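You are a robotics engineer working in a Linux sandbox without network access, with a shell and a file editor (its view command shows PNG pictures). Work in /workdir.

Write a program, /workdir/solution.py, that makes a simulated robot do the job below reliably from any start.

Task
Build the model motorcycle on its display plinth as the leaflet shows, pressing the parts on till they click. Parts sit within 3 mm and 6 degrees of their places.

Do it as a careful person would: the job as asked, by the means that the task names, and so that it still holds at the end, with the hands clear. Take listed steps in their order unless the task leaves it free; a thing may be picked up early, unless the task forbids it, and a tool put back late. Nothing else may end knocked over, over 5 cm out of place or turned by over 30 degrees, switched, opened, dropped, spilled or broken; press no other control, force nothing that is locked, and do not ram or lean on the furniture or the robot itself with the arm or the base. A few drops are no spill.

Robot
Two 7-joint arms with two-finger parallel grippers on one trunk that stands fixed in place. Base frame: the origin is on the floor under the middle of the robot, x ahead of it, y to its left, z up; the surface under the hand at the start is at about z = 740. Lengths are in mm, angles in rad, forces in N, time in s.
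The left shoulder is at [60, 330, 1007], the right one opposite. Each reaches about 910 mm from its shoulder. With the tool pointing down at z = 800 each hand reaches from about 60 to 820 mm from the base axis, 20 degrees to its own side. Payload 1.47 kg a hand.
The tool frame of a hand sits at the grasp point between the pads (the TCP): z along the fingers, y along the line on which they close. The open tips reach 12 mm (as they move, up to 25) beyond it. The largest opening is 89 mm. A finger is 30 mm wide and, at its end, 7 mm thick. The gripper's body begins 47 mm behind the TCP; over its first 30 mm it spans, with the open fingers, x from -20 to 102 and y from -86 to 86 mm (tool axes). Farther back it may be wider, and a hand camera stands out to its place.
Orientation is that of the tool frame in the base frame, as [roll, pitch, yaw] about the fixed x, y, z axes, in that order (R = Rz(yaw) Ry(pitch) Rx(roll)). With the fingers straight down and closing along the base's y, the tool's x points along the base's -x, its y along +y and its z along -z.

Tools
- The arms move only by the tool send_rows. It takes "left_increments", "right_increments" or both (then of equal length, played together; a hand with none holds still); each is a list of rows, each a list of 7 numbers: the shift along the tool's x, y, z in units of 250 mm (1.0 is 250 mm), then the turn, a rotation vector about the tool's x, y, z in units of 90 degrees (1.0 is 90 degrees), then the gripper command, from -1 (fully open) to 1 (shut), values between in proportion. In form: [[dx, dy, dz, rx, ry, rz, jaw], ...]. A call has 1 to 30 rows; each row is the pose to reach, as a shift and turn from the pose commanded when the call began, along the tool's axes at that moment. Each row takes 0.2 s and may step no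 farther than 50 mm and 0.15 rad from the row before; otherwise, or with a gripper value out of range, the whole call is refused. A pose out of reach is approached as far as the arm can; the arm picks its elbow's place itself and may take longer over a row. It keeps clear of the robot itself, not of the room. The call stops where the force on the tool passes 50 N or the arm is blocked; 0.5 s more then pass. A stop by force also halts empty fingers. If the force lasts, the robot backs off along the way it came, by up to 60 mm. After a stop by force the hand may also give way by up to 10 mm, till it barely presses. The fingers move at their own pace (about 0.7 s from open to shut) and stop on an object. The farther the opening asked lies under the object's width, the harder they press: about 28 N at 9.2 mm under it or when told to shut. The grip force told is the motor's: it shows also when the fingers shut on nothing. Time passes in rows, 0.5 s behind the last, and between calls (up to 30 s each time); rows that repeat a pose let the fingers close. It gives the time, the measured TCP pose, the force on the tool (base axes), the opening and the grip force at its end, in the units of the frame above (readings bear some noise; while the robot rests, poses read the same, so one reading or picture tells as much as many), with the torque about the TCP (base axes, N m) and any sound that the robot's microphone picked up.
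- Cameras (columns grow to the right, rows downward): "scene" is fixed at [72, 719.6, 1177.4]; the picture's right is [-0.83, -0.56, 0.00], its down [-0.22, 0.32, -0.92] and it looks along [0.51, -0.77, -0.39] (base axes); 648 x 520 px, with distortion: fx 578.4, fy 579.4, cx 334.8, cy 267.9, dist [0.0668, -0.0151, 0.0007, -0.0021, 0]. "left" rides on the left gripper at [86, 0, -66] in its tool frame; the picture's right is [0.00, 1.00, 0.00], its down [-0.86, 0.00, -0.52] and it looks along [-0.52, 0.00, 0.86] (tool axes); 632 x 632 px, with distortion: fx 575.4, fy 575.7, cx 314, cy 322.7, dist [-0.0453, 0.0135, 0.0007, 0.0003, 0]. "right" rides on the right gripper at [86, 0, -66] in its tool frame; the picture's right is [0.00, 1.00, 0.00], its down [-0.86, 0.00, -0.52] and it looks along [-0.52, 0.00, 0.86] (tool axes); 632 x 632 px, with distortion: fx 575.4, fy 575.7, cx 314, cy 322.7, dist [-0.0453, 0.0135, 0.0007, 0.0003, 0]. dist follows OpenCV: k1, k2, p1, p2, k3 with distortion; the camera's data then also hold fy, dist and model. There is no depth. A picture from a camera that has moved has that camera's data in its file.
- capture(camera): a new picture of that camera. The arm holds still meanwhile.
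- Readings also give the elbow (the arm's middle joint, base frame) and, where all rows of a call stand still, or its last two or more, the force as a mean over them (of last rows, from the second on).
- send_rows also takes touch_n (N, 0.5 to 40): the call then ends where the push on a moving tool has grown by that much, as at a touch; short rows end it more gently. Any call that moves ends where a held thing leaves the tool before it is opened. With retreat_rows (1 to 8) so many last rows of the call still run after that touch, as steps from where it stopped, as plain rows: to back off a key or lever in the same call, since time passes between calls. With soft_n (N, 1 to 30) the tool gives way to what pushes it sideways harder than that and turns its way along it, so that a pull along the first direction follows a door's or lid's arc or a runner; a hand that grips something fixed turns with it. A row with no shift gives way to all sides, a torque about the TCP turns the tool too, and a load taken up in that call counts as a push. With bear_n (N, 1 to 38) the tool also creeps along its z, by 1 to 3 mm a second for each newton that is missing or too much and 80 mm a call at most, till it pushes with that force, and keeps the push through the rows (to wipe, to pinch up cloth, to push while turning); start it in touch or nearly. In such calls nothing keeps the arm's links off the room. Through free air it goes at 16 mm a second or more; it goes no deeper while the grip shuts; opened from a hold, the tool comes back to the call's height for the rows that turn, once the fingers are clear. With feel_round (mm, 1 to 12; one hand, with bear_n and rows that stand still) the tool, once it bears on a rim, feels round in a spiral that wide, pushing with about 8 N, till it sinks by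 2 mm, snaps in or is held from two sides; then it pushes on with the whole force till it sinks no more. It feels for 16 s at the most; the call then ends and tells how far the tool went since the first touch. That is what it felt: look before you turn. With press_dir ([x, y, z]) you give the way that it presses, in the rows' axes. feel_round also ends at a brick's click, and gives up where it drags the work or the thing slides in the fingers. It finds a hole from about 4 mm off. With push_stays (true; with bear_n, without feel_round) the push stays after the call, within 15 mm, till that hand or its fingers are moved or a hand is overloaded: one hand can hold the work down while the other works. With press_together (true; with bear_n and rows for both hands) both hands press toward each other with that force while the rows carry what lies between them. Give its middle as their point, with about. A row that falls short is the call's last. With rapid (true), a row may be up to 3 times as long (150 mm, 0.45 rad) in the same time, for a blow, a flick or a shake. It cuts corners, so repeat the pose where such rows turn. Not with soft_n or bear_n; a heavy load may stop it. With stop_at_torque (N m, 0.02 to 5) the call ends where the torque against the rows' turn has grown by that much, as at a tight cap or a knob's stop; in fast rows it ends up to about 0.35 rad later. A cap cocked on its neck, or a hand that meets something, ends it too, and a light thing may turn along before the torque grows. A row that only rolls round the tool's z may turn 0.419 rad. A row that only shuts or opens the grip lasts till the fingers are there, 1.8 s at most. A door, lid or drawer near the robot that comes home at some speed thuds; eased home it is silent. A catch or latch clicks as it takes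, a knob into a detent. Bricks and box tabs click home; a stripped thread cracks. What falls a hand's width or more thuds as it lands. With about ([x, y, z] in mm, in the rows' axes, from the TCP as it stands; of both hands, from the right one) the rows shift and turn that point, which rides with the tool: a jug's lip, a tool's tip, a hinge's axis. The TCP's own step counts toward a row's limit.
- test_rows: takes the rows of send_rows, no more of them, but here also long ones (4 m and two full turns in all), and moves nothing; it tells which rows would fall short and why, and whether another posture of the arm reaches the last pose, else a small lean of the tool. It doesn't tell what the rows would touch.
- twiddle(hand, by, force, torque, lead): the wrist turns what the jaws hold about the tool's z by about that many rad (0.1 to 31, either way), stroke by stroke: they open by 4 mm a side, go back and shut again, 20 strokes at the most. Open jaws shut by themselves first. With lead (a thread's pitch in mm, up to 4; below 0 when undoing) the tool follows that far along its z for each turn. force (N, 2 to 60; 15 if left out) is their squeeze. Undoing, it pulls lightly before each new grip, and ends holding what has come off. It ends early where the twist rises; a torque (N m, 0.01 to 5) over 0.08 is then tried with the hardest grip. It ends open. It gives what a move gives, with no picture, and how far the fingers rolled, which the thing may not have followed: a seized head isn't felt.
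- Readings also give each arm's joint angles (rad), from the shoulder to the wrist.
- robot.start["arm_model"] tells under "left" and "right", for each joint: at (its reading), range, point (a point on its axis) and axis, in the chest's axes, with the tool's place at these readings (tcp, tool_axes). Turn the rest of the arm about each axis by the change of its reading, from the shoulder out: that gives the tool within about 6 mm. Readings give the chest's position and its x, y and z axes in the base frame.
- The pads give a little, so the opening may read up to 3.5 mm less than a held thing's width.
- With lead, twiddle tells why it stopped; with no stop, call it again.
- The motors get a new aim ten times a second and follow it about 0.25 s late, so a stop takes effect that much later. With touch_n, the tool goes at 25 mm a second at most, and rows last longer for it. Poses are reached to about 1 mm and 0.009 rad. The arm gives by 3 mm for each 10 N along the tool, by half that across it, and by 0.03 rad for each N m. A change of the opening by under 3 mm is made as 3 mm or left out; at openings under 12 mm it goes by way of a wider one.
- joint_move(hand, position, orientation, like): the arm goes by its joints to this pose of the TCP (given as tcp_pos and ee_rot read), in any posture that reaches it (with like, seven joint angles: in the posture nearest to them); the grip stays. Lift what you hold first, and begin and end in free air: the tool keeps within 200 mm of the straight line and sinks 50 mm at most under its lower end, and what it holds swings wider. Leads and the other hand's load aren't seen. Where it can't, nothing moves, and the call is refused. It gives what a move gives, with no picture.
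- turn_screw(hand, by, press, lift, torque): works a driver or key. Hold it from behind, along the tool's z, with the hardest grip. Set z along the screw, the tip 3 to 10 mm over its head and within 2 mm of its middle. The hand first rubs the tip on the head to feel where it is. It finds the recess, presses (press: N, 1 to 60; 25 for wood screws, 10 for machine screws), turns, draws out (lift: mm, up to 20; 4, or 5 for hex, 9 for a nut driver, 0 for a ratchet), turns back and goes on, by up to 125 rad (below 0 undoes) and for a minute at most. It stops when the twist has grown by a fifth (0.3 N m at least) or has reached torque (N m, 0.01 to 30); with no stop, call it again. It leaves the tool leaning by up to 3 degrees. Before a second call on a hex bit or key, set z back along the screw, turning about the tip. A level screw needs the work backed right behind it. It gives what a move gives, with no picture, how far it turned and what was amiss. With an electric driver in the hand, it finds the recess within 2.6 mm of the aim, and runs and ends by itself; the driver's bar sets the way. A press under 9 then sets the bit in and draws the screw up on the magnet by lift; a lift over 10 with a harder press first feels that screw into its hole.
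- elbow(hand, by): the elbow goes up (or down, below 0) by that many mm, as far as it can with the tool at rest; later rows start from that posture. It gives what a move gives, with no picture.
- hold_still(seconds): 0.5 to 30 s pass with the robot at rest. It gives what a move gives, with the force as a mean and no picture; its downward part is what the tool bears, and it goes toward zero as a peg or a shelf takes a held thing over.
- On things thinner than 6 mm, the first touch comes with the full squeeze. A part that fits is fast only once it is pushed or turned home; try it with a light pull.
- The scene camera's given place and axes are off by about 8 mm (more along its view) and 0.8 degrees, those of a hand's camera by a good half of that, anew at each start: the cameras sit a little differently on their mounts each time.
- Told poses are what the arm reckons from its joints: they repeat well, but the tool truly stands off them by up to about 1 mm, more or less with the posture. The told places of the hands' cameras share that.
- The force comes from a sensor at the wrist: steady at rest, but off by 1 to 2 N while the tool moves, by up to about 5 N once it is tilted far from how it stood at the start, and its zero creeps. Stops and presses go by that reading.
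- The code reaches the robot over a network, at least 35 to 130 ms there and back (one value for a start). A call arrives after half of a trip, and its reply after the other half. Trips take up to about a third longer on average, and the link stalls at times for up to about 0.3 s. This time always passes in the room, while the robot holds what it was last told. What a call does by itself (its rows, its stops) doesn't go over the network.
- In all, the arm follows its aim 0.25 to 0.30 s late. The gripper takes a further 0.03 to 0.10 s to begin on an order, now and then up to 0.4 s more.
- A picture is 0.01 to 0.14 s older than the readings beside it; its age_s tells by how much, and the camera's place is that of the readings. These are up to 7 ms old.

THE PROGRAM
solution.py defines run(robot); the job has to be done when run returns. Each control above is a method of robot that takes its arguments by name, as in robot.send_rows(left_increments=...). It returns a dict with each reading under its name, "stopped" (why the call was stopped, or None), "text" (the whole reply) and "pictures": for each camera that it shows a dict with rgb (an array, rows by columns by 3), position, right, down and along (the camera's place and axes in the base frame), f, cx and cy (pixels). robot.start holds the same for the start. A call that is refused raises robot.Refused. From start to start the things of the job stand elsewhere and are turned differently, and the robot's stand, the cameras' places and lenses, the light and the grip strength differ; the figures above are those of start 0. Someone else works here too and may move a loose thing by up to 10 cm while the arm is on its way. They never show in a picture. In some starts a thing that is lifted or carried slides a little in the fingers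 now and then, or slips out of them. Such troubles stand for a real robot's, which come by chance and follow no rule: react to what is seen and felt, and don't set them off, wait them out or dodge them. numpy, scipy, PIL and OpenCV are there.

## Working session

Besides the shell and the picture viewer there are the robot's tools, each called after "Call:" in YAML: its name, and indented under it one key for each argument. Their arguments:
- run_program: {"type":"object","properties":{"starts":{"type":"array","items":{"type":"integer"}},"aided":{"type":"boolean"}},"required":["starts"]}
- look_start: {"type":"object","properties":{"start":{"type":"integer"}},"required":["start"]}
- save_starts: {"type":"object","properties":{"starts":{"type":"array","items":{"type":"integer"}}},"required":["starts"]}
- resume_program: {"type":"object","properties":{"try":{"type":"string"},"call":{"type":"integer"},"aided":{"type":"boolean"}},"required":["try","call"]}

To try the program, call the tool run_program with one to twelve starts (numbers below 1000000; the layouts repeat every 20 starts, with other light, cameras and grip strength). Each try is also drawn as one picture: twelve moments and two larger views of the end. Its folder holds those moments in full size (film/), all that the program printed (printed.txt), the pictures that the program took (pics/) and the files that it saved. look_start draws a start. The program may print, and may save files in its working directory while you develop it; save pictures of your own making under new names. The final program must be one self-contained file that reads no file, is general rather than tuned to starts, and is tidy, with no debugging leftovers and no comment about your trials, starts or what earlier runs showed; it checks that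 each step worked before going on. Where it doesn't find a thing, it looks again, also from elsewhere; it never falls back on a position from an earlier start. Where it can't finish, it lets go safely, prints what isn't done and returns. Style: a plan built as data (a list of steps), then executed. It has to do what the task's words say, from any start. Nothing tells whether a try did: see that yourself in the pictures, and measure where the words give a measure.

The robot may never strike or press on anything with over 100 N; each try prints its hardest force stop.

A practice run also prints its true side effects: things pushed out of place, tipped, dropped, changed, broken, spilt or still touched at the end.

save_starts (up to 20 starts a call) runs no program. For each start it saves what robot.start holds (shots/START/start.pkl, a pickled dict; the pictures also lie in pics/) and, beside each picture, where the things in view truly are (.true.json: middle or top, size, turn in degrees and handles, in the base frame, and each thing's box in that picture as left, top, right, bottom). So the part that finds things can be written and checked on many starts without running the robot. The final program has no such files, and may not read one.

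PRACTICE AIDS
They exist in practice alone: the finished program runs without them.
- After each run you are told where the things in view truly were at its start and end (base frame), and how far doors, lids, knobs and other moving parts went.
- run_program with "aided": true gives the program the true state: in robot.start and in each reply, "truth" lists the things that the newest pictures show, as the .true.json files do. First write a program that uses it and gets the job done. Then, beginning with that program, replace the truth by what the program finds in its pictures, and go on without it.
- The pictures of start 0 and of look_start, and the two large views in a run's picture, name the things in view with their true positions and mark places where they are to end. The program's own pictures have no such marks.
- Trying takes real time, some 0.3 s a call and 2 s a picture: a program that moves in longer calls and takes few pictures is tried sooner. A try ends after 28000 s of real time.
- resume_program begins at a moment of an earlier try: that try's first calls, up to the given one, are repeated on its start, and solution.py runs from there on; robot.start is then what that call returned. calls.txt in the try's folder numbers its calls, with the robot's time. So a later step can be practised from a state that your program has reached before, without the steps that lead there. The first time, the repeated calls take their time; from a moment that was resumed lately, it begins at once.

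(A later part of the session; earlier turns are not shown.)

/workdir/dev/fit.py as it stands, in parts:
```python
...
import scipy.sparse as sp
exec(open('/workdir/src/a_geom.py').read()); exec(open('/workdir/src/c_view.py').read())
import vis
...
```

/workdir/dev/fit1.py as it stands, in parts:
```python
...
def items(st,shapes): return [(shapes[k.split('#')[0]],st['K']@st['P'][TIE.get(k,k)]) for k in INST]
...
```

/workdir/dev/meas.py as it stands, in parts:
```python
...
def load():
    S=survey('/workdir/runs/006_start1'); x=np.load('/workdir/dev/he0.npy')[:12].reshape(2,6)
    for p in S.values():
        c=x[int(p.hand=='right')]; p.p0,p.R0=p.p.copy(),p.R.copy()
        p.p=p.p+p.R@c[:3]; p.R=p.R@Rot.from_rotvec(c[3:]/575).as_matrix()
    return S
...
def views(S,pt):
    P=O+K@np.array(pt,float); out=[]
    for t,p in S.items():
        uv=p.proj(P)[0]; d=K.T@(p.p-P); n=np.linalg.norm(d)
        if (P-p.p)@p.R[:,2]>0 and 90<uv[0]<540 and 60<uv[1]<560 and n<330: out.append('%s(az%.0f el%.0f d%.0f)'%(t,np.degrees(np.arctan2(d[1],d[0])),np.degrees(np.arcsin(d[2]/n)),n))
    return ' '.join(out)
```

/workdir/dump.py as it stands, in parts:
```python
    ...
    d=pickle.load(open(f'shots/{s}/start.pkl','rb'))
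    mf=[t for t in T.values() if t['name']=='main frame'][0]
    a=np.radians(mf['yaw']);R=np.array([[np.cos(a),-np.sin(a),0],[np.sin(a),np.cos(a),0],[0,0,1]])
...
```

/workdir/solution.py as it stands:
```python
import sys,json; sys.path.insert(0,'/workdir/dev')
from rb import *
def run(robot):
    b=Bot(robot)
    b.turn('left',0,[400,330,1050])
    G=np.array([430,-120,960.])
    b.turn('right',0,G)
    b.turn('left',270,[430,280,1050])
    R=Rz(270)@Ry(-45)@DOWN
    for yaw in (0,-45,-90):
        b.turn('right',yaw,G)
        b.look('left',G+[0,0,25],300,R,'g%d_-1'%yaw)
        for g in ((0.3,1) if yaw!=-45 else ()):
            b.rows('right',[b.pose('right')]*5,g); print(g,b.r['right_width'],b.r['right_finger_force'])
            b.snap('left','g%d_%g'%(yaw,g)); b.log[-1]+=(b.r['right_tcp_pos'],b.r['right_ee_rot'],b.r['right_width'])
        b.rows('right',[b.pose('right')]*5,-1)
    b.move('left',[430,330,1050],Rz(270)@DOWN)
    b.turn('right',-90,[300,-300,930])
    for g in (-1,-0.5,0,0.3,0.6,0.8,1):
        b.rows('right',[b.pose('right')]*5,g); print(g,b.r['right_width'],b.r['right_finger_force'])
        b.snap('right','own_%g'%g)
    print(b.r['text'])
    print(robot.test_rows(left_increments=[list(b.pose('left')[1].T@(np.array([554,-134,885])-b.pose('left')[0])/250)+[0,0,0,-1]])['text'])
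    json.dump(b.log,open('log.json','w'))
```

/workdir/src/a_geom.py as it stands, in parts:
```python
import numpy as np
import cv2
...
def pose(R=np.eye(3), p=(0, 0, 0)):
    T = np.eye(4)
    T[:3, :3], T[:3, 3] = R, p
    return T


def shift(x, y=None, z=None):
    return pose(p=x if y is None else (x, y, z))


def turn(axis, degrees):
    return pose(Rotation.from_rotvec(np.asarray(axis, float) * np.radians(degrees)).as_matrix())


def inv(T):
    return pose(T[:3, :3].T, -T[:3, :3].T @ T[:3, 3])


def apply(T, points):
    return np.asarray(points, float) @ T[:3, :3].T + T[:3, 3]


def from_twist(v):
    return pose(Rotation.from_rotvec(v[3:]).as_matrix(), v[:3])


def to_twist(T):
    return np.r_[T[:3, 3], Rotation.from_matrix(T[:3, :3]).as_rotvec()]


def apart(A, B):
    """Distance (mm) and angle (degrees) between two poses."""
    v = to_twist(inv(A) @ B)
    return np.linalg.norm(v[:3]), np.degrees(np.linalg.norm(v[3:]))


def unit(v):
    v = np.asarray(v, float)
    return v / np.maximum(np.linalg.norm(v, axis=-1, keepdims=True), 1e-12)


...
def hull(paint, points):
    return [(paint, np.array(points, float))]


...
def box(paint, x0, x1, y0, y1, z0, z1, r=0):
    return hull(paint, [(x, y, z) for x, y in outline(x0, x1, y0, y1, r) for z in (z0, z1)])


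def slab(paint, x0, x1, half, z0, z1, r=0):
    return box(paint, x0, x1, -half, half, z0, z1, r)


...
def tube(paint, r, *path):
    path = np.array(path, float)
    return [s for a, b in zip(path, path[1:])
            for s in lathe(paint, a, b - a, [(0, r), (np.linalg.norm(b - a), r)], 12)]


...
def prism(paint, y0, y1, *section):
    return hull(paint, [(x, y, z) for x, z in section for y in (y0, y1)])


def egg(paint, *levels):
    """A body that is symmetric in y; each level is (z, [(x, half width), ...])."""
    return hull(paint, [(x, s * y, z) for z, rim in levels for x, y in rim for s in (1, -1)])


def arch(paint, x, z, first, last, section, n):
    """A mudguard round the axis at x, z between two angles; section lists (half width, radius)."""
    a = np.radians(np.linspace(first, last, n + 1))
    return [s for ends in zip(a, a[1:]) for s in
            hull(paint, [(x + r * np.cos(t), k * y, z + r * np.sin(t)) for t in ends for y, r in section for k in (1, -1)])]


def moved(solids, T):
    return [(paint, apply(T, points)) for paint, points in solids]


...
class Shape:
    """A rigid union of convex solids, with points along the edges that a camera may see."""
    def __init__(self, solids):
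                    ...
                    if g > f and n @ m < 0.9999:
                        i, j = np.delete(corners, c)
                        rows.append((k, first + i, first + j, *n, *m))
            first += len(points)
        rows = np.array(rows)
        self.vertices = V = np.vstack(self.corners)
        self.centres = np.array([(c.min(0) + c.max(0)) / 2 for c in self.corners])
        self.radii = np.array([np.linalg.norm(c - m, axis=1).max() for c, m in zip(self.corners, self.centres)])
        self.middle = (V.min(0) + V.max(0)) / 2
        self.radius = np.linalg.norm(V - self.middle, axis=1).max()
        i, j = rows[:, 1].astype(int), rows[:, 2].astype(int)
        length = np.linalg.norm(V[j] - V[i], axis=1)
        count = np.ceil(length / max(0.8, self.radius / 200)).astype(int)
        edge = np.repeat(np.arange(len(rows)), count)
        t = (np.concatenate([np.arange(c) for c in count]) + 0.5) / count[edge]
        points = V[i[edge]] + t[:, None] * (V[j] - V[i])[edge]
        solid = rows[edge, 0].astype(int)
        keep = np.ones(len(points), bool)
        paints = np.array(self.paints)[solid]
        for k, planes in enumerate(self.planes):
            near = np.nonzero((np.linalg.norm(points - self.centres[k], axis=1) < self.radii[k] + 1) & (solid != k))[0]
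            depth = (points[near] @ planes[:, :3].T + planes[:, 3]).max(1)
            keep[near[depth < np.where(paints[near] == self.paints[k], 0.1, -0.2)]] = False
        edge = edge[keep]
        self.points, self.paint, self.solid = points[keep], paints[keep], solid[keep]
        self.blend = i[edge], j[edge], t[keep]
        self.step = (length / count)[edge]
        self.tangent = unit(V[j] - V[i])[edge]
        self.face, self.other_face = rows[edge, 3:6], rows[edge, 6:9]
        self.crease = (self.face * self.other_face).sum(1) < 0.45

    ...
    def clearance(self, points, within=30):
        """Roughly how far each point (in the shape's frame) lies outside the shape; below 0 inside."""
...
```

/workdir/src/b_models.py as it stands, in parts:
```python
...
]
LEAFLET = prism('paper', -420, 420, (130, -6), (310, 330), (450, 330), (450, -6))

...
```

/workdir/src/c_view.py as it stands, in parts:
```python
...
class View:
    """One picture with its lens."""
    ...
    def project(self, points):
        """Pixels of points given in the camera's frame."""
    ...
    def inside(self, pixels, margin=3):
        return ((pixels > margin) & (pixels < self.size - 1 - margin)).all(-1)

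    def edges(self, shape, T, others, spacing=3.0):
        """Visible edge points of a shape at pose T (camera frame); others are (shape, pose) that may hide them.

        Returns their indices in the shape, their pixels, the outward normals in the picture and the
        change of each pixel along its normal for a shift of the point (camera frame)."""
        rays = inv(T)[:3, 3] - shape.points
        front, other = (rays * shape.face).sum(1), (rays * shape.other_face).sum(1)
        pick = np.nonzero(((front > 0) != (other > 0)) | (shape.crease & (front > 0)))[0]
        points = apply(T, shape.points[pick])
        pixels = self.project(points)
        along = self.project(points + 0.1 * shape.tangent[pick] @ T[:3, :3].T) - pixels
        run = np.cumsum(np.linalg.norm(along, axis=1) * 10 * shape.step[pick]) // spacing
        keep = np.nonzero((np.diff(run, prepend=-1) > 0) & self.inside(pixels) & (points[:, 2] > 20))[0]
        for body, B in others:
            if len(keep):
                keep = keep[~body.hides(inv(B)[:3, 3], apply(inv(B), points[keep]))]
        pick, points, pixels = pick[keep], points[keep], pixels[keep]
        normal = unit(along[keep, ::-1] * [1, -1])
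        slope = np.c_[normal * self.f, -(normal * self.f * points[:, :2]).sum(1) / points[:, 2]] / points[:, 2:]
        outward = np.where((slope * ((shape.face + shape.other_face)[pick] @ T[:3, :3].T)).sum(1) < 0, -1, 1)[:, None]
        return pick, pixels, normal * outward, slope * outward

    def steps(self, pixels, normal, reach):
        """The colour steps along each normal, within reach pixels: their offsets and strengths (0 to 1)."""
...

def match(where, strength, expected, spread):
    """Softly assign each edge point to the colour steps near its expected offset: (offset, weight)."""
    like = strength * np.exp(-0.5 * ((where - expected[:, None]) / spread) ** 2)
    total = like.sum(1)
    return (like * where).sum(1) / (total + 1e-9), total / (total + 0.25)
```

```bash
cd /workdir; python - <<'E'
s=open('src/a_geom.py').read()
a=s.index('def egg('); b=s.index('def arch(')
s=s[:a]+s[b:]
s=s.replace("        self.blend = i[edge], j[edge], t[keep]\n","        self.blend = i[edge], j[edge], t[keep]\n        self.cloud = np.vstack([V, self.points])\n        self.cloud = self.cloud[np.unique(np.round(self.cloud / 2), axis=0, return_index=True)[1]]\n")
s=s.replace('''def unit(v):''','''def between(A, B, t, extra=0):
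    """The pose at the share t of the way from A to B, with extra whole turns (degrees) about the vertical."""
    w = Rotation.from_matrix(B[:3, :3] @ A[:3, :3].T).as_rotvec()
    R = turn(Z, extra * t)[:3, :3] @ Rotation.from_rotvec(w * t).as_matrix() @ A[:3, :3]
    return pose(R, A[:3, 3] + t * (B - A)[:3, 3])


def line(A, B, step=40, extra=0):
    """Evenly spaced poses from A (left out) to B."""
    w = Rotation.from_matrix(B[:3, :3] @ A[:3, :3].T).as_rotvec() + np.radians(extra) * Z
    n = int(np.ceil(max(1, apart(A, B)[0] / step, np.linalg.norm(w) / 0.13)))
    return [between(A, B, (k + 1) / n, extra) for k in range(n)]


def unit(v):''')
s+='''

def gap(some, others, within=15):
    """The least distance between two lists of (shape, pose); below 0 where they overlap."""
    least = within
    for a, A in some:
        for b, B in others:
            if np.linalg.norm(apply(A, a.middle) - apply(B, b.middle)) < a.radius + b.radius + within:
                for body, points in ((a, apply(inv(A) @ B, b.cloud)), (b, apply(inv(B) @ A, a.cloud))):
                    points = points[((points > body.low - within) & (points < body.high + within)).all(1)]
                    if len(points):
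                        least = min(least, body.clearance(points, within).min())
    return least

'''
s=s.replace("        self.middle = (V.min(0) + V.max(0)) / 2\n","        self.low, self.high = V.min(0), V.max(0)\n        self.middle = (self.low + self.high) / 2\n")
open('src/a_geom.py','w').write(s)

s=open('src/c_view.py').read()
s=s.replace("def edges(self, shape, T, others, spacing=3.0):","def edges(self, shape, T, others, spacing=3.0, margin=3):").replace("& self.inside(pixels) &","& self.inside(pixels, margin) &")
s=s.replace('''

def match(''','''
    def ridges(self):
        """For eight directions of the normal: how clearly (0 to 1) such an edge passes close to each pixel."""
        gx, gy = (cv2.Sobel(self.smooth, cv2.CV_32F, *order) / 4 for order in ((1, 0), (0, 1)))
        angle = np.arctan2(2 * (gx * gy).sum(2), (gx * gx - gy * gy).sum(2))
        contrast = (gx * gx + gy * gy).sum(2) / (self.smooth.mean(2) + 40) ** 2
        strength = contrast / (contrast + 0.25 ** 2)
        maps = [strength * (0.5 + 0.5 * np.cos(angle - k * np.pi / 4)) ** 5 for k in range(8)]
        maps = np.array([cv2.GaussianBlur(cv2.dilate(m, np.ones((3, 3))), (0, 0), 1.5) for m in maps])
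        return (1.3 * (maps - 0.8 * maps.mean(0))).clip(0, 1)


def match(''')
open('src/c_view.py','w').write(s+'\n\n')
E
cat > src/d_hand.py <<'E'
# ---------------------------------------------------------------- the hands

DOWN = pose(np.diag([-1.0, 1, -1]))
OPEN = 88.9
FINGER = (slab('hand', -15.3, 15.3, 3.6, -39, 0) + box('hand', -8, 8, 3, 10, -43, -6.5)
          + box('hand', -14.5, 14.5, -1.6, 15.5, -51, -36) + tube('hand', 8, (-12, 22.4, -58), (12, 22.4, -58)))
FINGER, FINGER_SHADOW = (Shape(moved([(paint, p + margin * np.sign(p - p.mean(0))) for paint, p in FINGER], shift(0, 3.6, 0)))
                         for margin in (0, 0.8))
KNUCKLE = Shape(hull('hand', [(x, y, z) for x in (-7, 7) for y, z in ((0, -6), (54, 19), (41, 45), (0, 6))]))
PALM = Shape(hull('hand', [(a * x, b * 52, z) for x, z in ((22, -47), (33, -150)) for a in (1, -1) for b in (1, -1)])
             + slab('hand', -49, -28, 15, -117, -84) + tube('hand', 46, (0, 0, -150), (0, 0, -290))
             + prism('hand', -16, 16, (61, -84), (88, -62), (102, -84), (75, -103)) + tube('hand', 6, (30, 0, -120), (70, 0, -92)))


def tip(width):
    """How far the fingertips reach beyond the TCP at this opening."""
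    return np.sqrt(55 ** 2 - (width / 2 - 9) ** 2) - 30


def gripper(T, width, finger=FINGER):
    """The gripper at the pose T as a list of (shape, pose), the fingers first."""
    sides = [T, T @ turn(Z, 180)]
    swing = turn(X, 40.15 - np.degrees(np.arcsin((width / 2 - 9) / 55)))
    return ([(finger, S @ shift(0, width / 2, tip(width))) for S in sides]
            + [(KNUCKLE, S @ shift(0, 35, -88) @ swing) for S in sides] + [(PALM, T)])


class Trouble(Exception):
    """Something didn't go as it should."""


class Hand:
    """One arm. Its poses are those of the TCP in the plinth's frame."""

    def __init__(self, robot, side):
        self.robot, self.side, self.reply = robot, side, robot.start
        self.jaw, self.load = -1.0, None
        self.site = self.mean_site = np.eye(4)      # the plinth in the base frame: as seen last, and on the whole
        self.told_mount = self.mount = None         # the camera in the tool frame: as told, and as measured
        model = robot.start['arm_model'][side]
        chest = pose(np.transpose(robot.start['chest axes']), robot.start['chest position'])
        self.pivots, self.axes = apply(chest, model['point']), unit(model['axis']) @ chest[:3, :3].T
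        self.rest, self.limits = np.array(model['at']), np.array(model['range'])
        self.rest_tool = chest @ pose(Rotation.from_matrix(np.transpose(model['tool_axes'])).as_matrix(), model['tcp'])

    def read(self, name):
        return np.array(self.reply[f'{self.side}_{name}'])

    @property
    def told(self):
        return pose(Rotation.from_euler('xyz', self.read('ee_rot')).as_matrix(), self.read('tcp_pos'))

    @property
    def tool(self):
        return inv(self.site) @ self.told

    @property
    def width(self):
        return float(self.read('width'))

    def view(self, picture=None):
        view = View(picture or self.robot.capture(camera=self.side)['pictures'][self.side])
        if self.mount is None:
            self.told_mount = self.mount = inv(self.told) @ view.told
        view.hand, view.width, view.told, view.error = self, self.width, view.told @ inv(self.told_mount), np.eye(4)
        return view

    def forward(self, joints):
        """The tool's pose (base frame) at these joint angles, and its Jacobian."""
        R, p, pivots, axes = np.eye(3), np.zeros(3), np.zeros((7, 3)), np.zeros((7, 3))
        for k, step in enumerate(Rotation.from_rotvec(self.axes * (joints - self.rest)[:, None]).as_matrix()):
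            pivots[k], axes[k] = R @ self.pivots[k] + p, R @ self.axes[k]
            R = R @ step
            p = pivots[k] - R @ self.pivots[k]
        T = pose(R, p) @ self.rest_tool
        return T, np.c_[np.cross(axes, T[:3, 3] - pivots) / 300, axes].T

    def follow(self, path, joints=None):
        """The joint angles at the end of a path, or None where it leaves the arm's reach."""
        joints = self.read('joint angles') if joints is None else joints
        for goal in path:
            goal = self.site @ goal
            for _ in range(12):
                T, J = self.forward(joints)
                miss = np.r_[(goal - T)[:3, 3] / 300, Rotation.from_matrix(goal[:3, :3] @ T[:3, :3].T).as_rotvec()]
                if np.abs(miss).max() < 0.005:
                    break
                ease = 1 - ((joints - self.limits.mean(1)) / np.ptp(self.limits, axis=1) * 2) ** 6 * 0.95
                step = ease * (J.T @ np.linalg.solve(J * ease @ J.T + 1e-3 * np.eye(6), miss))
                joints = np.clip(joints + step, self.limits[:, 0] + 0.05, self.limits[:, 1] - 0.05)
            else:
                return None
        return joints

    def rows(self, path):
        back = inv(self.tool)
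        rows = [[*map(float, to_twist(back @ T) / np.repeat([250, np.pi / 2], 3)), self.jaw] for T in path]
        return {f'{self.side}_increments': rows}

    def send(self, path, **options):
        """Runs through the poses; returns why it was stopped, if it was."""
        for k in range(0, len(path), 20):
            self.reply = self.robot.send_rows(**self.rows(path[k:k + 20]), **options)
            if self.reply['stopped']:
                return self.reply['stopped']
        return None

    def go(self, goal, step=40, **options):
        return self.send(line(self.tool, goal, step), **options)

    def set_jaw(self, width):
        self.jaw = float(np.clip(1 - 2 * width / OPEN, -1, 1))

    def spread(self, width):
        self.set_jaw(width)
        self.send([self.tool] * 4)


E
cat > src/e_scene.py <<'E'
# ---------------------------------------------------------------- the scene

COARSE = ((24, 12), (14, 6), (7, 3), (4, 1.4), (3, 0.8))    # (pixels searched, pixels of doubt) for each round of a fit
FINE = COARSE[2:]
ARM_DOUBT = (0.5, 0.5, 0.5, 0.0012, 0.0012, 0.0012)


class Thing:
    """A rigid body. Its pose is in the plinth's frame, or in the tool's while a hand holds it."""

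    def __init__(self, name, solids, T):
        self.name, self.shape, self.pose = name, Shape(solids), T
        self.hand = None
        self.known = True
        self.score = 0.0

    @property
    def place(self):
        return self.hand.tool @ self.pose if self.hand else self.pose

    @property
    def middle(self):
        return apply(self.place, self.shape.middle)


def camera(view):
    return inv(view.hand.mean_site) @ view.told @ view.error @ view.hand.mount


class Scene:
    def __init__(self):
        self.board, self.plinth = Thing('board', BOARD, np.eye(4)), Thing('plinth', PLINTH, np.eye(4))
        self.things = [self.board, self.plinth] + [Thing('stand', solids, np.eye(4)) for solids in STANDS]
        self.leaflet = Shape(LEAFLET)

    def in_view(self, view):
        """The known things that may show in a picture, with their poses in the camera's frame."""
        back, shown = inv(camera(view)), {}
        for thing in self.things:
            T = inv(view.hand.mount) @ thing.pose if thing.hand is view.hand else back @ thing.place
            centre = apply(T, thing.shape.middle)
            if thing.known and np.abs(centre[:2]).max() < 0.6 * centre[2] + 1.2 * thing.shape.radius:
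                shown[thing] = T
        return shown

    def covers(self, view, shown):
        fingers = gripper(inv(view.hand.mount), view.width, FINGER_SHADOW)[:2]
        return [(thing.shape, T) for thing, T in shown.items()] + fingers

    def fit(self, views, free, levels=FINE, doubt=ARM_DOUBT, calibrate=False, only=None):
        """Moves the free things, and the cameras a little, till the models' edges lie on those in the pictures.

        free maps a thing to (frame, doubt): how far it may shift and turn along that frame's axes. With calibrate,
        the place of the camera on the hand and that of the plinth are found too. Each thing seen gets a score: the
        share of its edges that the pictures bear out."""
        hand = views[0].hand
        doubts = {**{view: doubt for view in views}, **{thing: d for thing, (_, d) in free.items()}}
        if calibrate:
            doubts.update(site=(20, 20, 10, 0.01, 0.01, 0.05), mount=(6, 6, 8, 0.01, 0.01, 0.01))
        slot = {key: slice(6 * k, 6 * k + 6) for k, key in enumerate(doubts)}
        stiff = np.concatenate(list(doubts.values())).clip(1e-5) ** -2.0
        total = np.zeros(len(stiff))
        for reach, spread in levels:
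            found = []
            for view in views:
                shown = self.in_view(view)
                covers, far = self.covers(view, shown), 150 + 2.0 * abs(camera(view)[2, 3])
                for thing, T in shown.items():
                    if only and thing not in only:
                        continue
                    pick, pixels, normal, slope = view.edges(thing.shape, T, covers, 8 if thing is self.board else 3.5)
                    points = apply(T, thing.shape.points[pick])
                    near = points[:, 2] < far
                    if near.sum() < 4:
                        continue
                    frames = {}
                    if thing in free:
                        frames[thing] = 1, T @ inv(thing.pose) @ free[thing][0]
                    if thing.hand is not view.hand:
                        frames[view] = -1, inv(view.hand.mount)
                    if calibrate:
                        frames.update(site=(1, inv(camera(view))), mount=(-1, np.eye(4)))
                    J = np.zeros((near.sum(), len(stiff)))
                    for key, (sign, frame) in frames.items():
                        pull = sign * slope[near] @ frame[:3, :3]
                        J[:, slot[key]] = np.c_[pull, np.cross(apply(inv(frame), points[near]), pull)]
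                    found.append((thing, J, *view.steps(pixels[near], normal[near], reach)))
            for thing in free:
                thing.score = 0.0
            if not found:
                return
            J, where, strength = (np.vstack([entry[k] for entry in found]) for k in (1, 2, 3))
            change = np.zeros(len(stiff))
            for _ in range(6):
                offset, weight = match(where, strength, J @ change, spread)
                weighted = J.T * weight / (4 * spread ** 2 + 1)
                change = np.linalg.solve(weighted @ J + np.diag(stiff), weighted @ offset - stiff * total)
            total += change
            for view in views:
                view.error = view.error @ from_twist(change[slot[view]])
            for thing, (frame, _) in free.items():
                thing.pose = frame @ from_twist(change[slot[thing]]) @ inv(frame) @ thing.pose
            if calibrate:
                hand.site = hand.mean_site = hand.mean_site @ from_twist(change[slot['site']])
                hand.mount = hand.mount @ from_twist(change[slot['mount']])
        weight = match(where, strength, J @ change, 1.2)[1]
        owner = np.concatenate([[id(thing)] * len(rows) for thing, rows, _, _ in found])
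        for thing in {entry[0] for entry in found}:
            mine = owner == id(thing)
            thing.score = weight[mine].sum() / (mine.sum() + 5) / 0.8

    def search(self, views, shape, turns, centre, half, floor=0, count=6):
        """The likeliest (evidence, pose) of a shape that rests at the height floor, within half of centre, turned in one of the given ways."""
        cell, level = 2.0, 3.0
        starts = []
        for T in turns:
            corners = apply(T, shape.vertices)
            starts.append(shift(*(centre - apply(T, shape.middle)[:2]), floor - corners[:, 2].min()) @ T)
        top = max(apply(T, shape.vertices)[:, 2].max() for T in starts)
        window = (2 * np.asarray(half) / cell).astype(int) + 1
        origin = np.r_[centre - shape.radius - cell - half, floor]
        counts = np.r_[window + int(2 * shape.radius / cell) + 4, int((top - floor) / level) + 2]
        grid = origin + np.moveaxis(np.indices(counts[[2, 0, 1]], np.float32), 0, -1)[..., [1, 2, 0]] * [cell, cell, level]
        volumes = []
        for view in views:
            back = inv(camera(view))
            pixels = view.project(apply(back, grid))
            u, v = np.moveaxis(np.where(view.inside(pixels)[..., None], pixels + 0.5, 0).astype(int), -1, 0)
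            maps = np.round(100 * self.unexplained(view)).astype(np.int8)
            maps[:, 0, 0] = 0
            volumes.append((view, back, np.lib.stride_tricks.sliding_window_view(maps[:, v, u], window, (2, 3))))
        found = []
        for T in starts:
            total = np.zeros(window)
            for view, back, volume in volumes:
                spacing = max(4, shape.radius * view.f[0] / apply(back @ T, shape.middle)[2] / 10)
                pick, _, normal, _ = view.edges(shape, back @ T, [(shape, back @ T)], spacing, -999)
                way = np.round(np.arctan2(normal[:, 1], normal[:, 0]) * 8 / np.pi).astype(int) % 8
                i, j, k = np.round((apply(T, shape.points[pick]) - origin - [*half, 0]) / [cell, cell, level]).astype(int).T
                total += volume[way, k, i, j].sum(0, dtype=np.int32) * spacing / 100
            best = np.unravel_index(total.argmax(), window)
            found.append((total.max(), shift(*(np.array(best) * cell - half), 0) @ T))
        chosen = []
        for evidence, T in sorted(found, key=lambda entry: -entry[0]):
            corners = apply(T, shape.vertices[::5])
            if all(np.abs(corners - apply(U, shape.vertices[::5])).max() > 12 for _, U in chosen):
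                chosen.append((evidence, T))
                if len(chosen) == count:
                    break
        return chosen

    def unexplained(self, view):
        """The picture's ridges as evidence for or against a thing that isn't known yet; none where known things cover it."""
        mask = np.zeros(view.size[::-1], np.uint8)
        shown = self.in_view(view)
        covers = self.covers(view, shown)
        for shape, T in covers:
            if shape in (self.board.shape, self.plinth.shape):
                for u, v in view.edges(shape, T, covers, 2)[1].astype(int):
                    mask[v - 1:v + 2, u - 1:u + 2] = 1
            else:
                for corners in shape.corners:
                    cv2.fillConvexPoly(mask, cv2.convexHull(view.project(apply(T, corners)).astype(np.int32)), 1)
        return (view.ridges() - 0.2) * (1 - cv2.dilate(mask, np.ones((5, 5))))

    def heights(self, margin):
        """A map of the highest thing within the margin, in cells of 4 mm, from -800 to 800 mm."""
        grid = np.full((400, 400), 20, np.float32)
        grid[95:305] = np.clip((np.arange(400) * 4 - 800 - 130) * 336 / 180, 20, 330)
        for thing in self.things[1:]:
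            if thing.known and not thing.hand:
                points = apply(thing.pose, thing.shape.cloud)
                np.maximum.at(grid, tuple(np.clip(points[:, :2] / 4 + 200, 0, 399).astype(int).T), points[:, 2])
        return cv2.dilate(grid, cv2.getStructuringElement(cv2.MORPH_ELLIPSE, (2 * int(margin / 4) + 1,) * 2))

    def obstacles(self, but=()):
        return [(thing.shape, thing.place) for thing in self.things if thing.known and thing not in but] + [(self.leaflet, np.eye(4))]


E
cat > dev/build.py <<'E'
import glob
def source(): return ''.join(open(f).read() for f in sorted(glob.glob('/workdir/src/*.py')))
if __name__=='__main__': open('/workdir/solution.py','w').write(source().rstrip()+'\n')
E
cat > dev/lib.py <<'E'
import sys,glob,time,pickle,os,json; sys.path.insert(0,'/workdir/dev')
for _f in sorted(glob.glob('/workdir/src/*.py')): exec(compile(open(_f).read(),_f,'exec'))
import vis
np.set_printoptions(precision=2,suppress=True,linewidth=160)
def tw(T): return np.round(to_twist(T)*[1,1,1,57.296,57.296,57.296],2)
def overlay(scene,view,zoom=1,box=None,g=0.6,hot=()):
    im=((view.rgb[...,::-1]/255.)**g*255).astype(np.uint8)
    x0,y0,x1,y1=box or (0,0,*view.size)
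    A=np.array([[zoom,0,(0.5-x0)*zoom-0.5],[0,zoom,(0.5-y0)*zoom-0.5]])
    im=cv2.warpAffine(im,A,(int((x1-x0)*zoom),int((y1-y0)*zoom)),flags=cv2.INTER_CUBIC)
    shown=scene.in_view(view); covers=scene.covers(view,shown)
    for th,T in shown.items():
        uv=view.edges(th.shape,T,covers,max(1.5,4/zoom))[1]
        for u in uv@A[:,:2].T+A[:,2]: cv2.circle(im,(int(round(u[0])),int(round(u[1]))),0 if zoom<1.4 else 1,(0,0,255) if th.hand or th in hot else (0,255,0),-1)
    return im
class Fake:
    def __init__(s,n): s.start=pickle.load(open(f'/workdir/shots/{n}/start.pkl','rb'))
def truth(n):
    T={}
    for f in glob.glob(f'/workdir/shots/{n}/pics/*.true.json'):
        d=json.load(open(f)); d=d if isinstance(d,list) else d.get('things',d)
        for t in d: T[t['name']]=t
    return T
def true_site(n):
    f=truth(n%20)['main frame']; return shift(*f['centre'][:2],746)@turn(Z,f['yaw'])@shift(111.8,123,0)
E
cat > dev/t.py <<'E'
from lib import *
sc=Scene()
for n in range(0,40,3):
    r=Fake(n)
    for side in ('left','right'):
        h=Hand(r,side); v=h.view(r.start['pictures'][side]); t0=time.time()
        for th in sc.things: th.known=False
        c=sc.search([v],sc.plinth.shape,[turn(Z,a) for a in np.arange(-115,-64,2)],np.array([570,-30.]),(180,280),746,3)
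        print(n,side,[(int(e),tw(inv(true_site(n))@T)[[0,1,5]]) for e,T in c[:2]],round(time.time()-t0,1))
E
cd dev; python t.py
```

```text
0 left [(1047, array([3.39, 6.67, 1.  ])), (456, array([ 4.54, -1.5 , -3.  ]))] 1.6
0 right [(883, array([-7.4 , -0.24,  1.  ])), (436, array([-6.35,  9.7 , -3.  ]))] 1.1
3 left [(732, array([ 0.12, -4.02, -1.  ])), (322, array([-0.02, -0.02,  3.  ]))] 1.3
3 right [(965, array([-4.16,  3.83, -1.  ])), (488, array([-3.88, -4.16,  3.  ]))] 1.0
6 left [(844, array([ 1.33, -1.96,  0.  ])), (351, array([-0.5 ,  8.08,  4.  ]))] 1.0
6 right [(1008, array([1.36, 0.04, 0.  ])), (390, array([ 1.54, 10.04, -4.  ]))] 1.0
9 left [(754, array([ 1.2, -5. , -1. ])), (455, array([  1.2, -11. ,  -3. ]))] 1.0
9 right [(827, array([-2.8, -7. ,  1. ])), (420, array([ -2.8, -13. ,   3. ]))] 1.1
12 left [(486, array([ 3.13, -2.56,  0.  ])), (394, array([ 0.62, -8.36, -2.  ]))] 1.0
12 right [(1148, array([-4.84, -1.86,  0.  ])), (395, array([-3.96,  8.1 , -4.  ]))] 0.8
15 left [(1182, array([ 4.94, -1.85,  1.  ])), (521, array([ 4.38, -9.83, -3.  ]))] 1.1
15 right [(1050, array([-2.21, 10.68, -1.  ])), (448, array([-0.77,  2.56,  3.  ]))] 0.9
18 left [(1180, array([3.92, 6.41, 0.  ])), (449, array([ 3.22, -1.56, -4.  ]))] 1.1
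18 right [(1010, array([-2.58,  0.95,  0.  ])), (452, array([-1.71, 10.91, -4.  ]))] 0.8
21 left [(841, array([-0.98, -0.43, -1.  ])), (338, array([-2.98, -0.29,  3.  ]))] 0.9
21 right [(1137, array([-0.7 ,  3.56, -1.  ])), (458, array([-1.4 , -6.42,  3.  ]))] 1.1
24 left [(898, array([ 7.63, -0.81, -1.  ])), (366, array([8.67, 9.13, 3.  ]))] 1.2
24 right [(1012, array([-0.33,  0.02, -1.  ])), (475, array([ 0.72,  9.97, -5.  ]))] 0.8
27 left [(1204, array([-4.83,  1.84,  1.  ])), (547, array([-5.39, -6.14, -3.  ]))] 0.9
27 right [(1285, array([3.15, 1.28, 1.  ])), (663, array([ 2.73, -4.7 ,  3.  ]))] 0.8
30 left [(767, array([-4.62,  1.15,  2.  ])), (413, array([ -4.83, -10.85,  -2.  ]))] 0.8
30 right [(1217, array([ 3.28, -4.99,  0.  ])), (453, array([  3.1 , -14.99,   4.  ]))] 1.0
33 left [(813, array([  2.81, -10.13,   0.  ])), (429, array([  3.82, -18.31,  -4.  ]))] 0.8
33 right [(1065, array([-3.18,  6.73,  0.  ])), (504, array([-4.19, 14.91, -4.  ]))] 1.0
36 left [(652, array([-1.98, -2.09,  0.  ])), (408, array([-0.29,  4.01,  2.  ]))] 0.9
36 right [(1056, array([-4.18,  1.8 ,  0.  ])), (528, array([-2.61,  9.9 , -4.  ]))] 0.8
39 left [(1000, array([0.45, 5.27, 0.  ])), (537, array([ 1.74, 13.41,  4.  ]))] 1.1
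39 right [(963, array([-3.36,  2.93,  0.  ])), (412, array([-2.67, -5.04,  4.  ]))] 0.9
```

```bash
cd /workdir; cat > src/f_plan.py <<'E'
# ---------------------------------------------------------------- the plan

def grip(x, y, z, width, spare=14, yaw=0, lean=0):
    """A way to hold a part: the fingertips stand about x, y, z and close along y, turned by yaw and leaning sideways."""
    T = shift(x, y, z) @ turn(Z, yaw) @ turn(X, lean) @ DOWN @ shift(0, 0, -tip(width))
    return [Grip(T @ turn(Z, flip), width, width + spare) for flip in (0, 180)]


Grip = namedtuple('Grip', 'tool width opening')
Step = namedtuple('Step', 'name solids laid seat grips')

PLAN = [
    Step('wide wheel', WIDE_WHEEL, (-320, 60), shift(-136, 0, 16), grip(0, 0, 78, 29)),
    Step('frame', FRAME, (-111.8, -120), shift(-29.8, 0, 36), grip(-38, 0, 42, 47.6)),
    Step('engine', ENGINE, (95.8, -120), shift(-7.2, 0, 40), grip(12, 1, 8, 46)),
    Step('rear cylinder', CYLINDER, (185, -110), shift(-4.65, 0, 78.5) @ turn(Y, -22.5), grip(0, 0, 16, 27.6)),
    Step('front cylinder', CYLINDER, (185, -172), shift(24.35, 0, 78.5) @ turn(Y, 22.5), grip(0, 0, 16, 27.6)),
    Step('exhaust', EXHAUST, (-91.1, -213.4), shift(-42.1, -36.4, 40), grip(36, 0, 6.5, 5.8, 6, lean=15)),
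    Step('backbone', BACKBONE, (338.15, -85), shift(10.85, 0, 100), grip(0, 0, 25, 14)),
    Step('fender', FENDER, (-324.65, -55), shift(-134.65, 0, 77), grip(8, 0, 38.5, 36)),
    Step('saddle', SADDLE, (-378.7, -150), shift(-66, 0, 118.7), grip(-8, 0, 1.5, 50)),
    Step('tank', TANK, (84, -205), shift(22.5, 0, 138), grip(8, 0, 1.5, 55)),
    Step('narrow wheel', NARROW_WHEEL, (320, 60), shift(136, 0, 16), grip(0, 0, 78, 23.2)),
    Step('fork', FORK, (350.2, -13), shift(125.2, 0, 58), grip(-40, 0, 95, 46)),
    Step('lamp', LAMP, (269.5, -185), shift(112.5, 0, 132), grip(6, 0, 18, 28)),
    Step('handlebar', HANDLEBAR, (384.7, -180), shift(82.6, 0, 163), grip(0.3, 0, 9, 10.4, yaw=90)),
    Step('right pannier', PANNIER, (-375, -213), shift(-140, -40, 80), grip(0, 0, 22, 20)),
    Step('left pannier', PANNIER, (-280, -213), shift(-140, 40, 80), grip(0, 0, 22, 20)),
    Step('pillion pad', PAD, (-280, -150), shift(-127, 0, 131), grip(0, 0, 1.5, 32)),
]


E
sed -i 's/^import numpy as np$/from collections import namedtuple\n\nimport cv2\nimport numpy as np/; 0,/^import cv2$/b; /^import cv2$/d' src/a_geom.py; head -8 src/a_geom.py
cat > dev/t.py <<'E'
from lib import *
sc=Scene(); parts=[Thing(s.name,s.solids,shift(*s.laid,0)) for s in PLAN]; sc.things+=parts
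for s,p in zip(PLAN,parts):
    out=[]
    for where in (p.pose,s.seat):
        t0=time.time(); o=sc.obstacles([p])
        out.append([round(min(gap(gripper(where@shift(0,0,h)@g.tool,w),o) for h in (0,10,25) for w in (g.width,g.opening)),1) for g in s.grips])
    own=[round(gap(gripper(g.tool,g.opening),[(p.shape,np.eye(4))]),1) for g in s.grips]
    path=[round(gap([(p.shape,s.seat@shift(0,0,h))],o),1) for h in (15,20,30,50,80)]
    print(s.name,'pick',np.array(out[0]),'seat',np.array(out[1]),'own',np.array(own),'path',np.array(path),round(time.time()-t0,2),len(p.shape.points),len(p.shape.cloud)); p.pose=s.seat
E
cd dev; python t.py
```

```text
from collections import namedtuple

import cv2
import numpy as np
import cv2
from scipy.spatial import ConvexHull
from scipy.spatial.transform import Rotation

wide wheel pick [15 15] seat [15 15] own [6.9 6.9] path [ 2.8  4.7  9.9 15.  15. ] 0.04 5184 1886
frame pick [15 15] seat [9.2 9.2] own [6.8 6.8] path [ 1.4  4.5  4.6  4.8 15. ] 0.06 12023 3412
engine pick [  8.  -13.1] seat [8. 7.] own [7. 7.] path [4.4 8.8 5.  5.  9.3] 0.07 5005 1909
rear cylinder pick [-42.  -76.6] seat [10.8 10.8] own [7. 7.] path [ 2.6  7.6 15.  15.  15. ] 0.06 1944 672
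front cylinder pick [-42.  -76.6] seat [9.1 9.1] own [7. 7.] path [ 2.6  7.6 10.6  9.6 15. ] 0.07 1944 672
exhaust pick [2.9 2.9] seat [-3.3 -3.3] own [0.6 0.6] path [ 1.1  1.1  1.1  1.1 11.1] 0.12 6644 2237
backbone pick [-119.5 -119.5] seat [6.9 6.9] own [7. 7.] path [ 9. 14. 15. 15. 15.] 0.06 3607 1064
fender pick [15 15] seat [3.4 3.4] own [3.3 3.3] path [ 1.1  3.   5.1  7.7 15. ] 0.08 8560 2180
saddle pick [1.5 1.5] seat [10.8 10.8] own [6.9 6.9] path [ 8.6 10.8 15.  15.  15. ] 0.07 1243 462
tank pick [ 1.5 -2.9] seat [15 15] own [6.8 6.8] path [ 3.5  3.2  3.  15.  15. ] 0.05 3266 1258
narrow wheel pick [-119.1 -119.1] seat [11.   3.5] own [7. 7.] path [-16.3 -13.9  -9.2  -2.5  -7.3] 0.05 4824 1770
fork pick [-116.9 -116.9] seat [8.8 8.8] own [7. 7.] path [ 3.3  3.3  3.3  5.7 15. ] 0.06 6192 2216
lamp pick [-108.8 -114.1] seat [5. 5.] own [7. 7.] path [ 9.  10.7 13.  15.  15. ] 0.09 1999 666
handlebar pick [-118.6 -118.6] seat [1. 1.] own [7. 7.] path [ 9. 14. 15. 15. 15.] 0.1 3760 904
right pannier pick [15 15] seat [-5.2 -5.2] own [7. 7.] path [ 1.3  1.4  5.1 13.9 15. ] 0.17 2660 724
left pannier pick [15 15] seat [-5.2 -5.2] own [7. 7.] path [ 1.3  1.4  5.1 14.  15. ] 0.16 2660 724
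pillion pad pick [1.5 1.5] seat [4.8 4.8] own [7. 7.] path [ 9. 14. 15. 15. 15.] 0.12 1600 424
```

```bash
cd /workdir; python - <<'E'
s=open('src/a_geom.py').read()
s=s.replace("import numpy as np\nimport cv2\n","import numpy as np\n")
open('src/a_geom.py','w').write(s)
s=open('src/b_models.py').read()
s=s.replace("LEAFLET = prism('paper', -420, 420, (130, -6), (310, 330), (450, 330), (450, -6))","LEAFLET = moved(prism('paper', -420, 420, (130, -6), (310, 330), (450, 330), (450, -6)), turn(Z, 90))")
open('src/b_models.py','w').write(s)
s=open('src/f_plan.py').read()
s=s.replace("shift(-140, -40, 80), grip(0, 0, 22, 20))","shift(-140, -40, 80), grip(0, -4, 12, 56.8, yaw=90))").replace("shift(-140, 40, 80), grip(0, 0, 22, 20))","shift(-140, 40, 80), grip(0, 4, 12, 56.8, yaw=90))")
open('src/f_plan.py','w').write(s)
E
cd dev; python t.py; cat > t2.py <<'E'
from lib import *
sc=Scene(); parts=[Thing(s.name,s.solids,s.seat) for s in PLAN[:5]]; sc.things+=parts; o=sc.obstacles(); s=PLAN[5]; sh=Shape(s.solids); res=[]
for name,xs,z0,w in (('pipe',range(30,72,8),12.2,5.8),('muffler',range(-80,-10,10),21.3,8.8)):
  for x in xs:
    for lean in (0,10,20,30,45):
        for deep in (3,5):
            a=np.radians(lean); g=grip(x,deep*np.sin(a),z0-deep*np.cos(a),w,5,lean=lean)
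            G=[min(gap(gripper(s.seat@shift(0,0,h)@k.tool,k.opening),o) for h in (0,10,25)) for k in g]
            own=gap(gripper(g[0].tool,g[0].opening),[(sh,np.eye(4))]); fl=gap(gripper(g[0].tool,g[0].opening),[(sc.board.shape,np.eye(4))])
            res.append((round(min(max(G),own+1,fl),1),name,x,lean,deep,np.round(G,1),round(own,1),round(fl,1)))
for r in sorted(res,key=lambda r:-r[0])[:25]: print(*r)
E
python t2.py
```

```text
wide wheel pick [15 15] seat [15 15] own [6.9 6.9] path [ 2.8  4.7  9.9 15.  15. ] 0.09 5184 1886
frame pick [15 15] seat [9.2 9.2] own [6.8 6.8] path [ 1.4  4.5  4.6  4.8 15. ] 0.11 12023 3412
engine pick [8. 8.] seat [8. 7.] own [7. 7.] path [4.4 8.8 5.  5.  9.3] 0.14 5005 1909
rear cylinder pick [12.8 12.8] seat [10.8 10.8] own [7. 7.] path [ 2.6  7.6 15.  15.  15. ] 0.12 1944 672
front cylinder pick [15 15] seat [9.1 9.1] own [7. 7.] path [ 2.6  7.6 10.6  9.6 15. ] 0.12 1944 672
exhaust pick [2.9 2.9] seat [-3.3 -3.3] own [0.6 0.6] path [ 1.1  1.1  1.1  1.1 11.1] 0.22 6644 2237
backbone pick [-1.2 -1.2] seat [6.9 6.9] own [7. 7.] path [ 9. 14. 15. 15. 15.] 0.06 3607 1064
fender pick [15 15] seat [3.4 3.4] own [3.3 3.3] path [ 1.1  3.   5.1  7.7 15. ] 0.08 8560 2180
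saddle pick [1.5 1.5] seat [10.8 10.8] own [6.9 6.9] path [ 8.6 10.8 15.  15.  15. ] 0.07 1243 462
tank pick [1.5 1.5] seat [15 15] own [6.8 6.8] path [ 3.5  3.2  3.  15.  15. ] 0.05 3266 1258
narrow wheel pick [12.3 12.3] seat [11. 15.] own [7. 7.] path [ 2.7  4.7  3.3 -2.5 -7.3] 0.05 4824 1770
fork pick [15 15] seat [8.8 8.8] own [7. 7.] path [ 3.3  3.3  3.3  5.7 15. ] 0.06 6192 2216
lamp pick [10. 10.] seat [5. 5.] own [7. 7.] path [ 9.  10.7 13.  15.  15. ] 0.05 1999 666
handlebar pick [1. 1.] seat [1. 1.] own [7. 7.] path [ 9. 14. 15. 15. 15.] 0.05 3760 904
right pannier pick [12. 12.] seat [2.8 2.8] own [7. 7.] path [ 1.3  1.4  5.1 13.9 15. ] 0.08 2660 724
left pannier pick [12. 12.] seat [2.8 2.8] own [7. 7.] path [ 1.3  1.4  5.1 14.  15. ] 0.08 2660 724
pillion pad pick [1.5 1.5] seat [4.8 4.8] own [7. 7.] path [ 9. 14. 15. 15. 15.] 0.06 1600 424
1.2 pipe 70 30 3 [1.2 1.2] 0.6 3.1
1.0 pipe 46 45 3 [2.4 2.4] 2.3 1.0
1.0 pipe 54 45 3 [2.4 2.4] 2.4 1.0
1.0 pipe 62 45 3 [2.4 2.4] 2.3 1.0
1.0 pipe 70 45 3 [2.8 2.8] 0.3 1.0
0.7 pipe 70 30 5 [0.7 0.7] 0.6 1.4
0.5 muffler -50 45 3 [0.5 0.5] -0.1 9.1
0.4 pipe 30 30 3 [1.5 1.5] -0.6 3.1
0.4 muffler -40 45 3 [0.4 0.4] -0.1 9.1
0.4 muffler -30 45 3 [0.4 0.4] -0.1 9.1
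0.4 muffler -20 45 3 [0.4 0.4] -0.1 9.1
0.3 muffler -70 45 3 [0.3 0.3] -0.1 9.1
0.3 muffler -60 45 3 [0.3 0.3] -0.1 9.1
0.2 pipe 70 20 3 [0.2 0.2] -0.7 4.9
0.2 muffler -80 45 3 [0.2 0.2] -0.1 9.1
-0.1 pipe 70 20 5 [-0.1 -0.1] -0.5 3.0
-0.4 pipe 38 30 3 [-0.4 -0.4] -0.6 3.1
-0.4 pipe 46 30 3 [-0.4 -0.4] 2.3 3.1
-0.4 pipe 46 45 5 [1.4 1.4] 2.3 -0.4
-0.4 pipe 54 30 3 [-0.4 -0.4] 2.3 3.1
-0.4 pipe 54 45 5 [1.4 1.4] 2.4 -0.4
-0.4 pipe 62 30 3 [-0.4 -0.4] 2.2 3.1
-0.4 pipe 62 45 5 [1.4 1.4] 2.3 -0.4
-0.4 pipe 70 45 5 [1.4 1.4] 0.3 -0.4
-0.8 pipe 30 20 5 [0.8 0.8] -1.8 3.0
```

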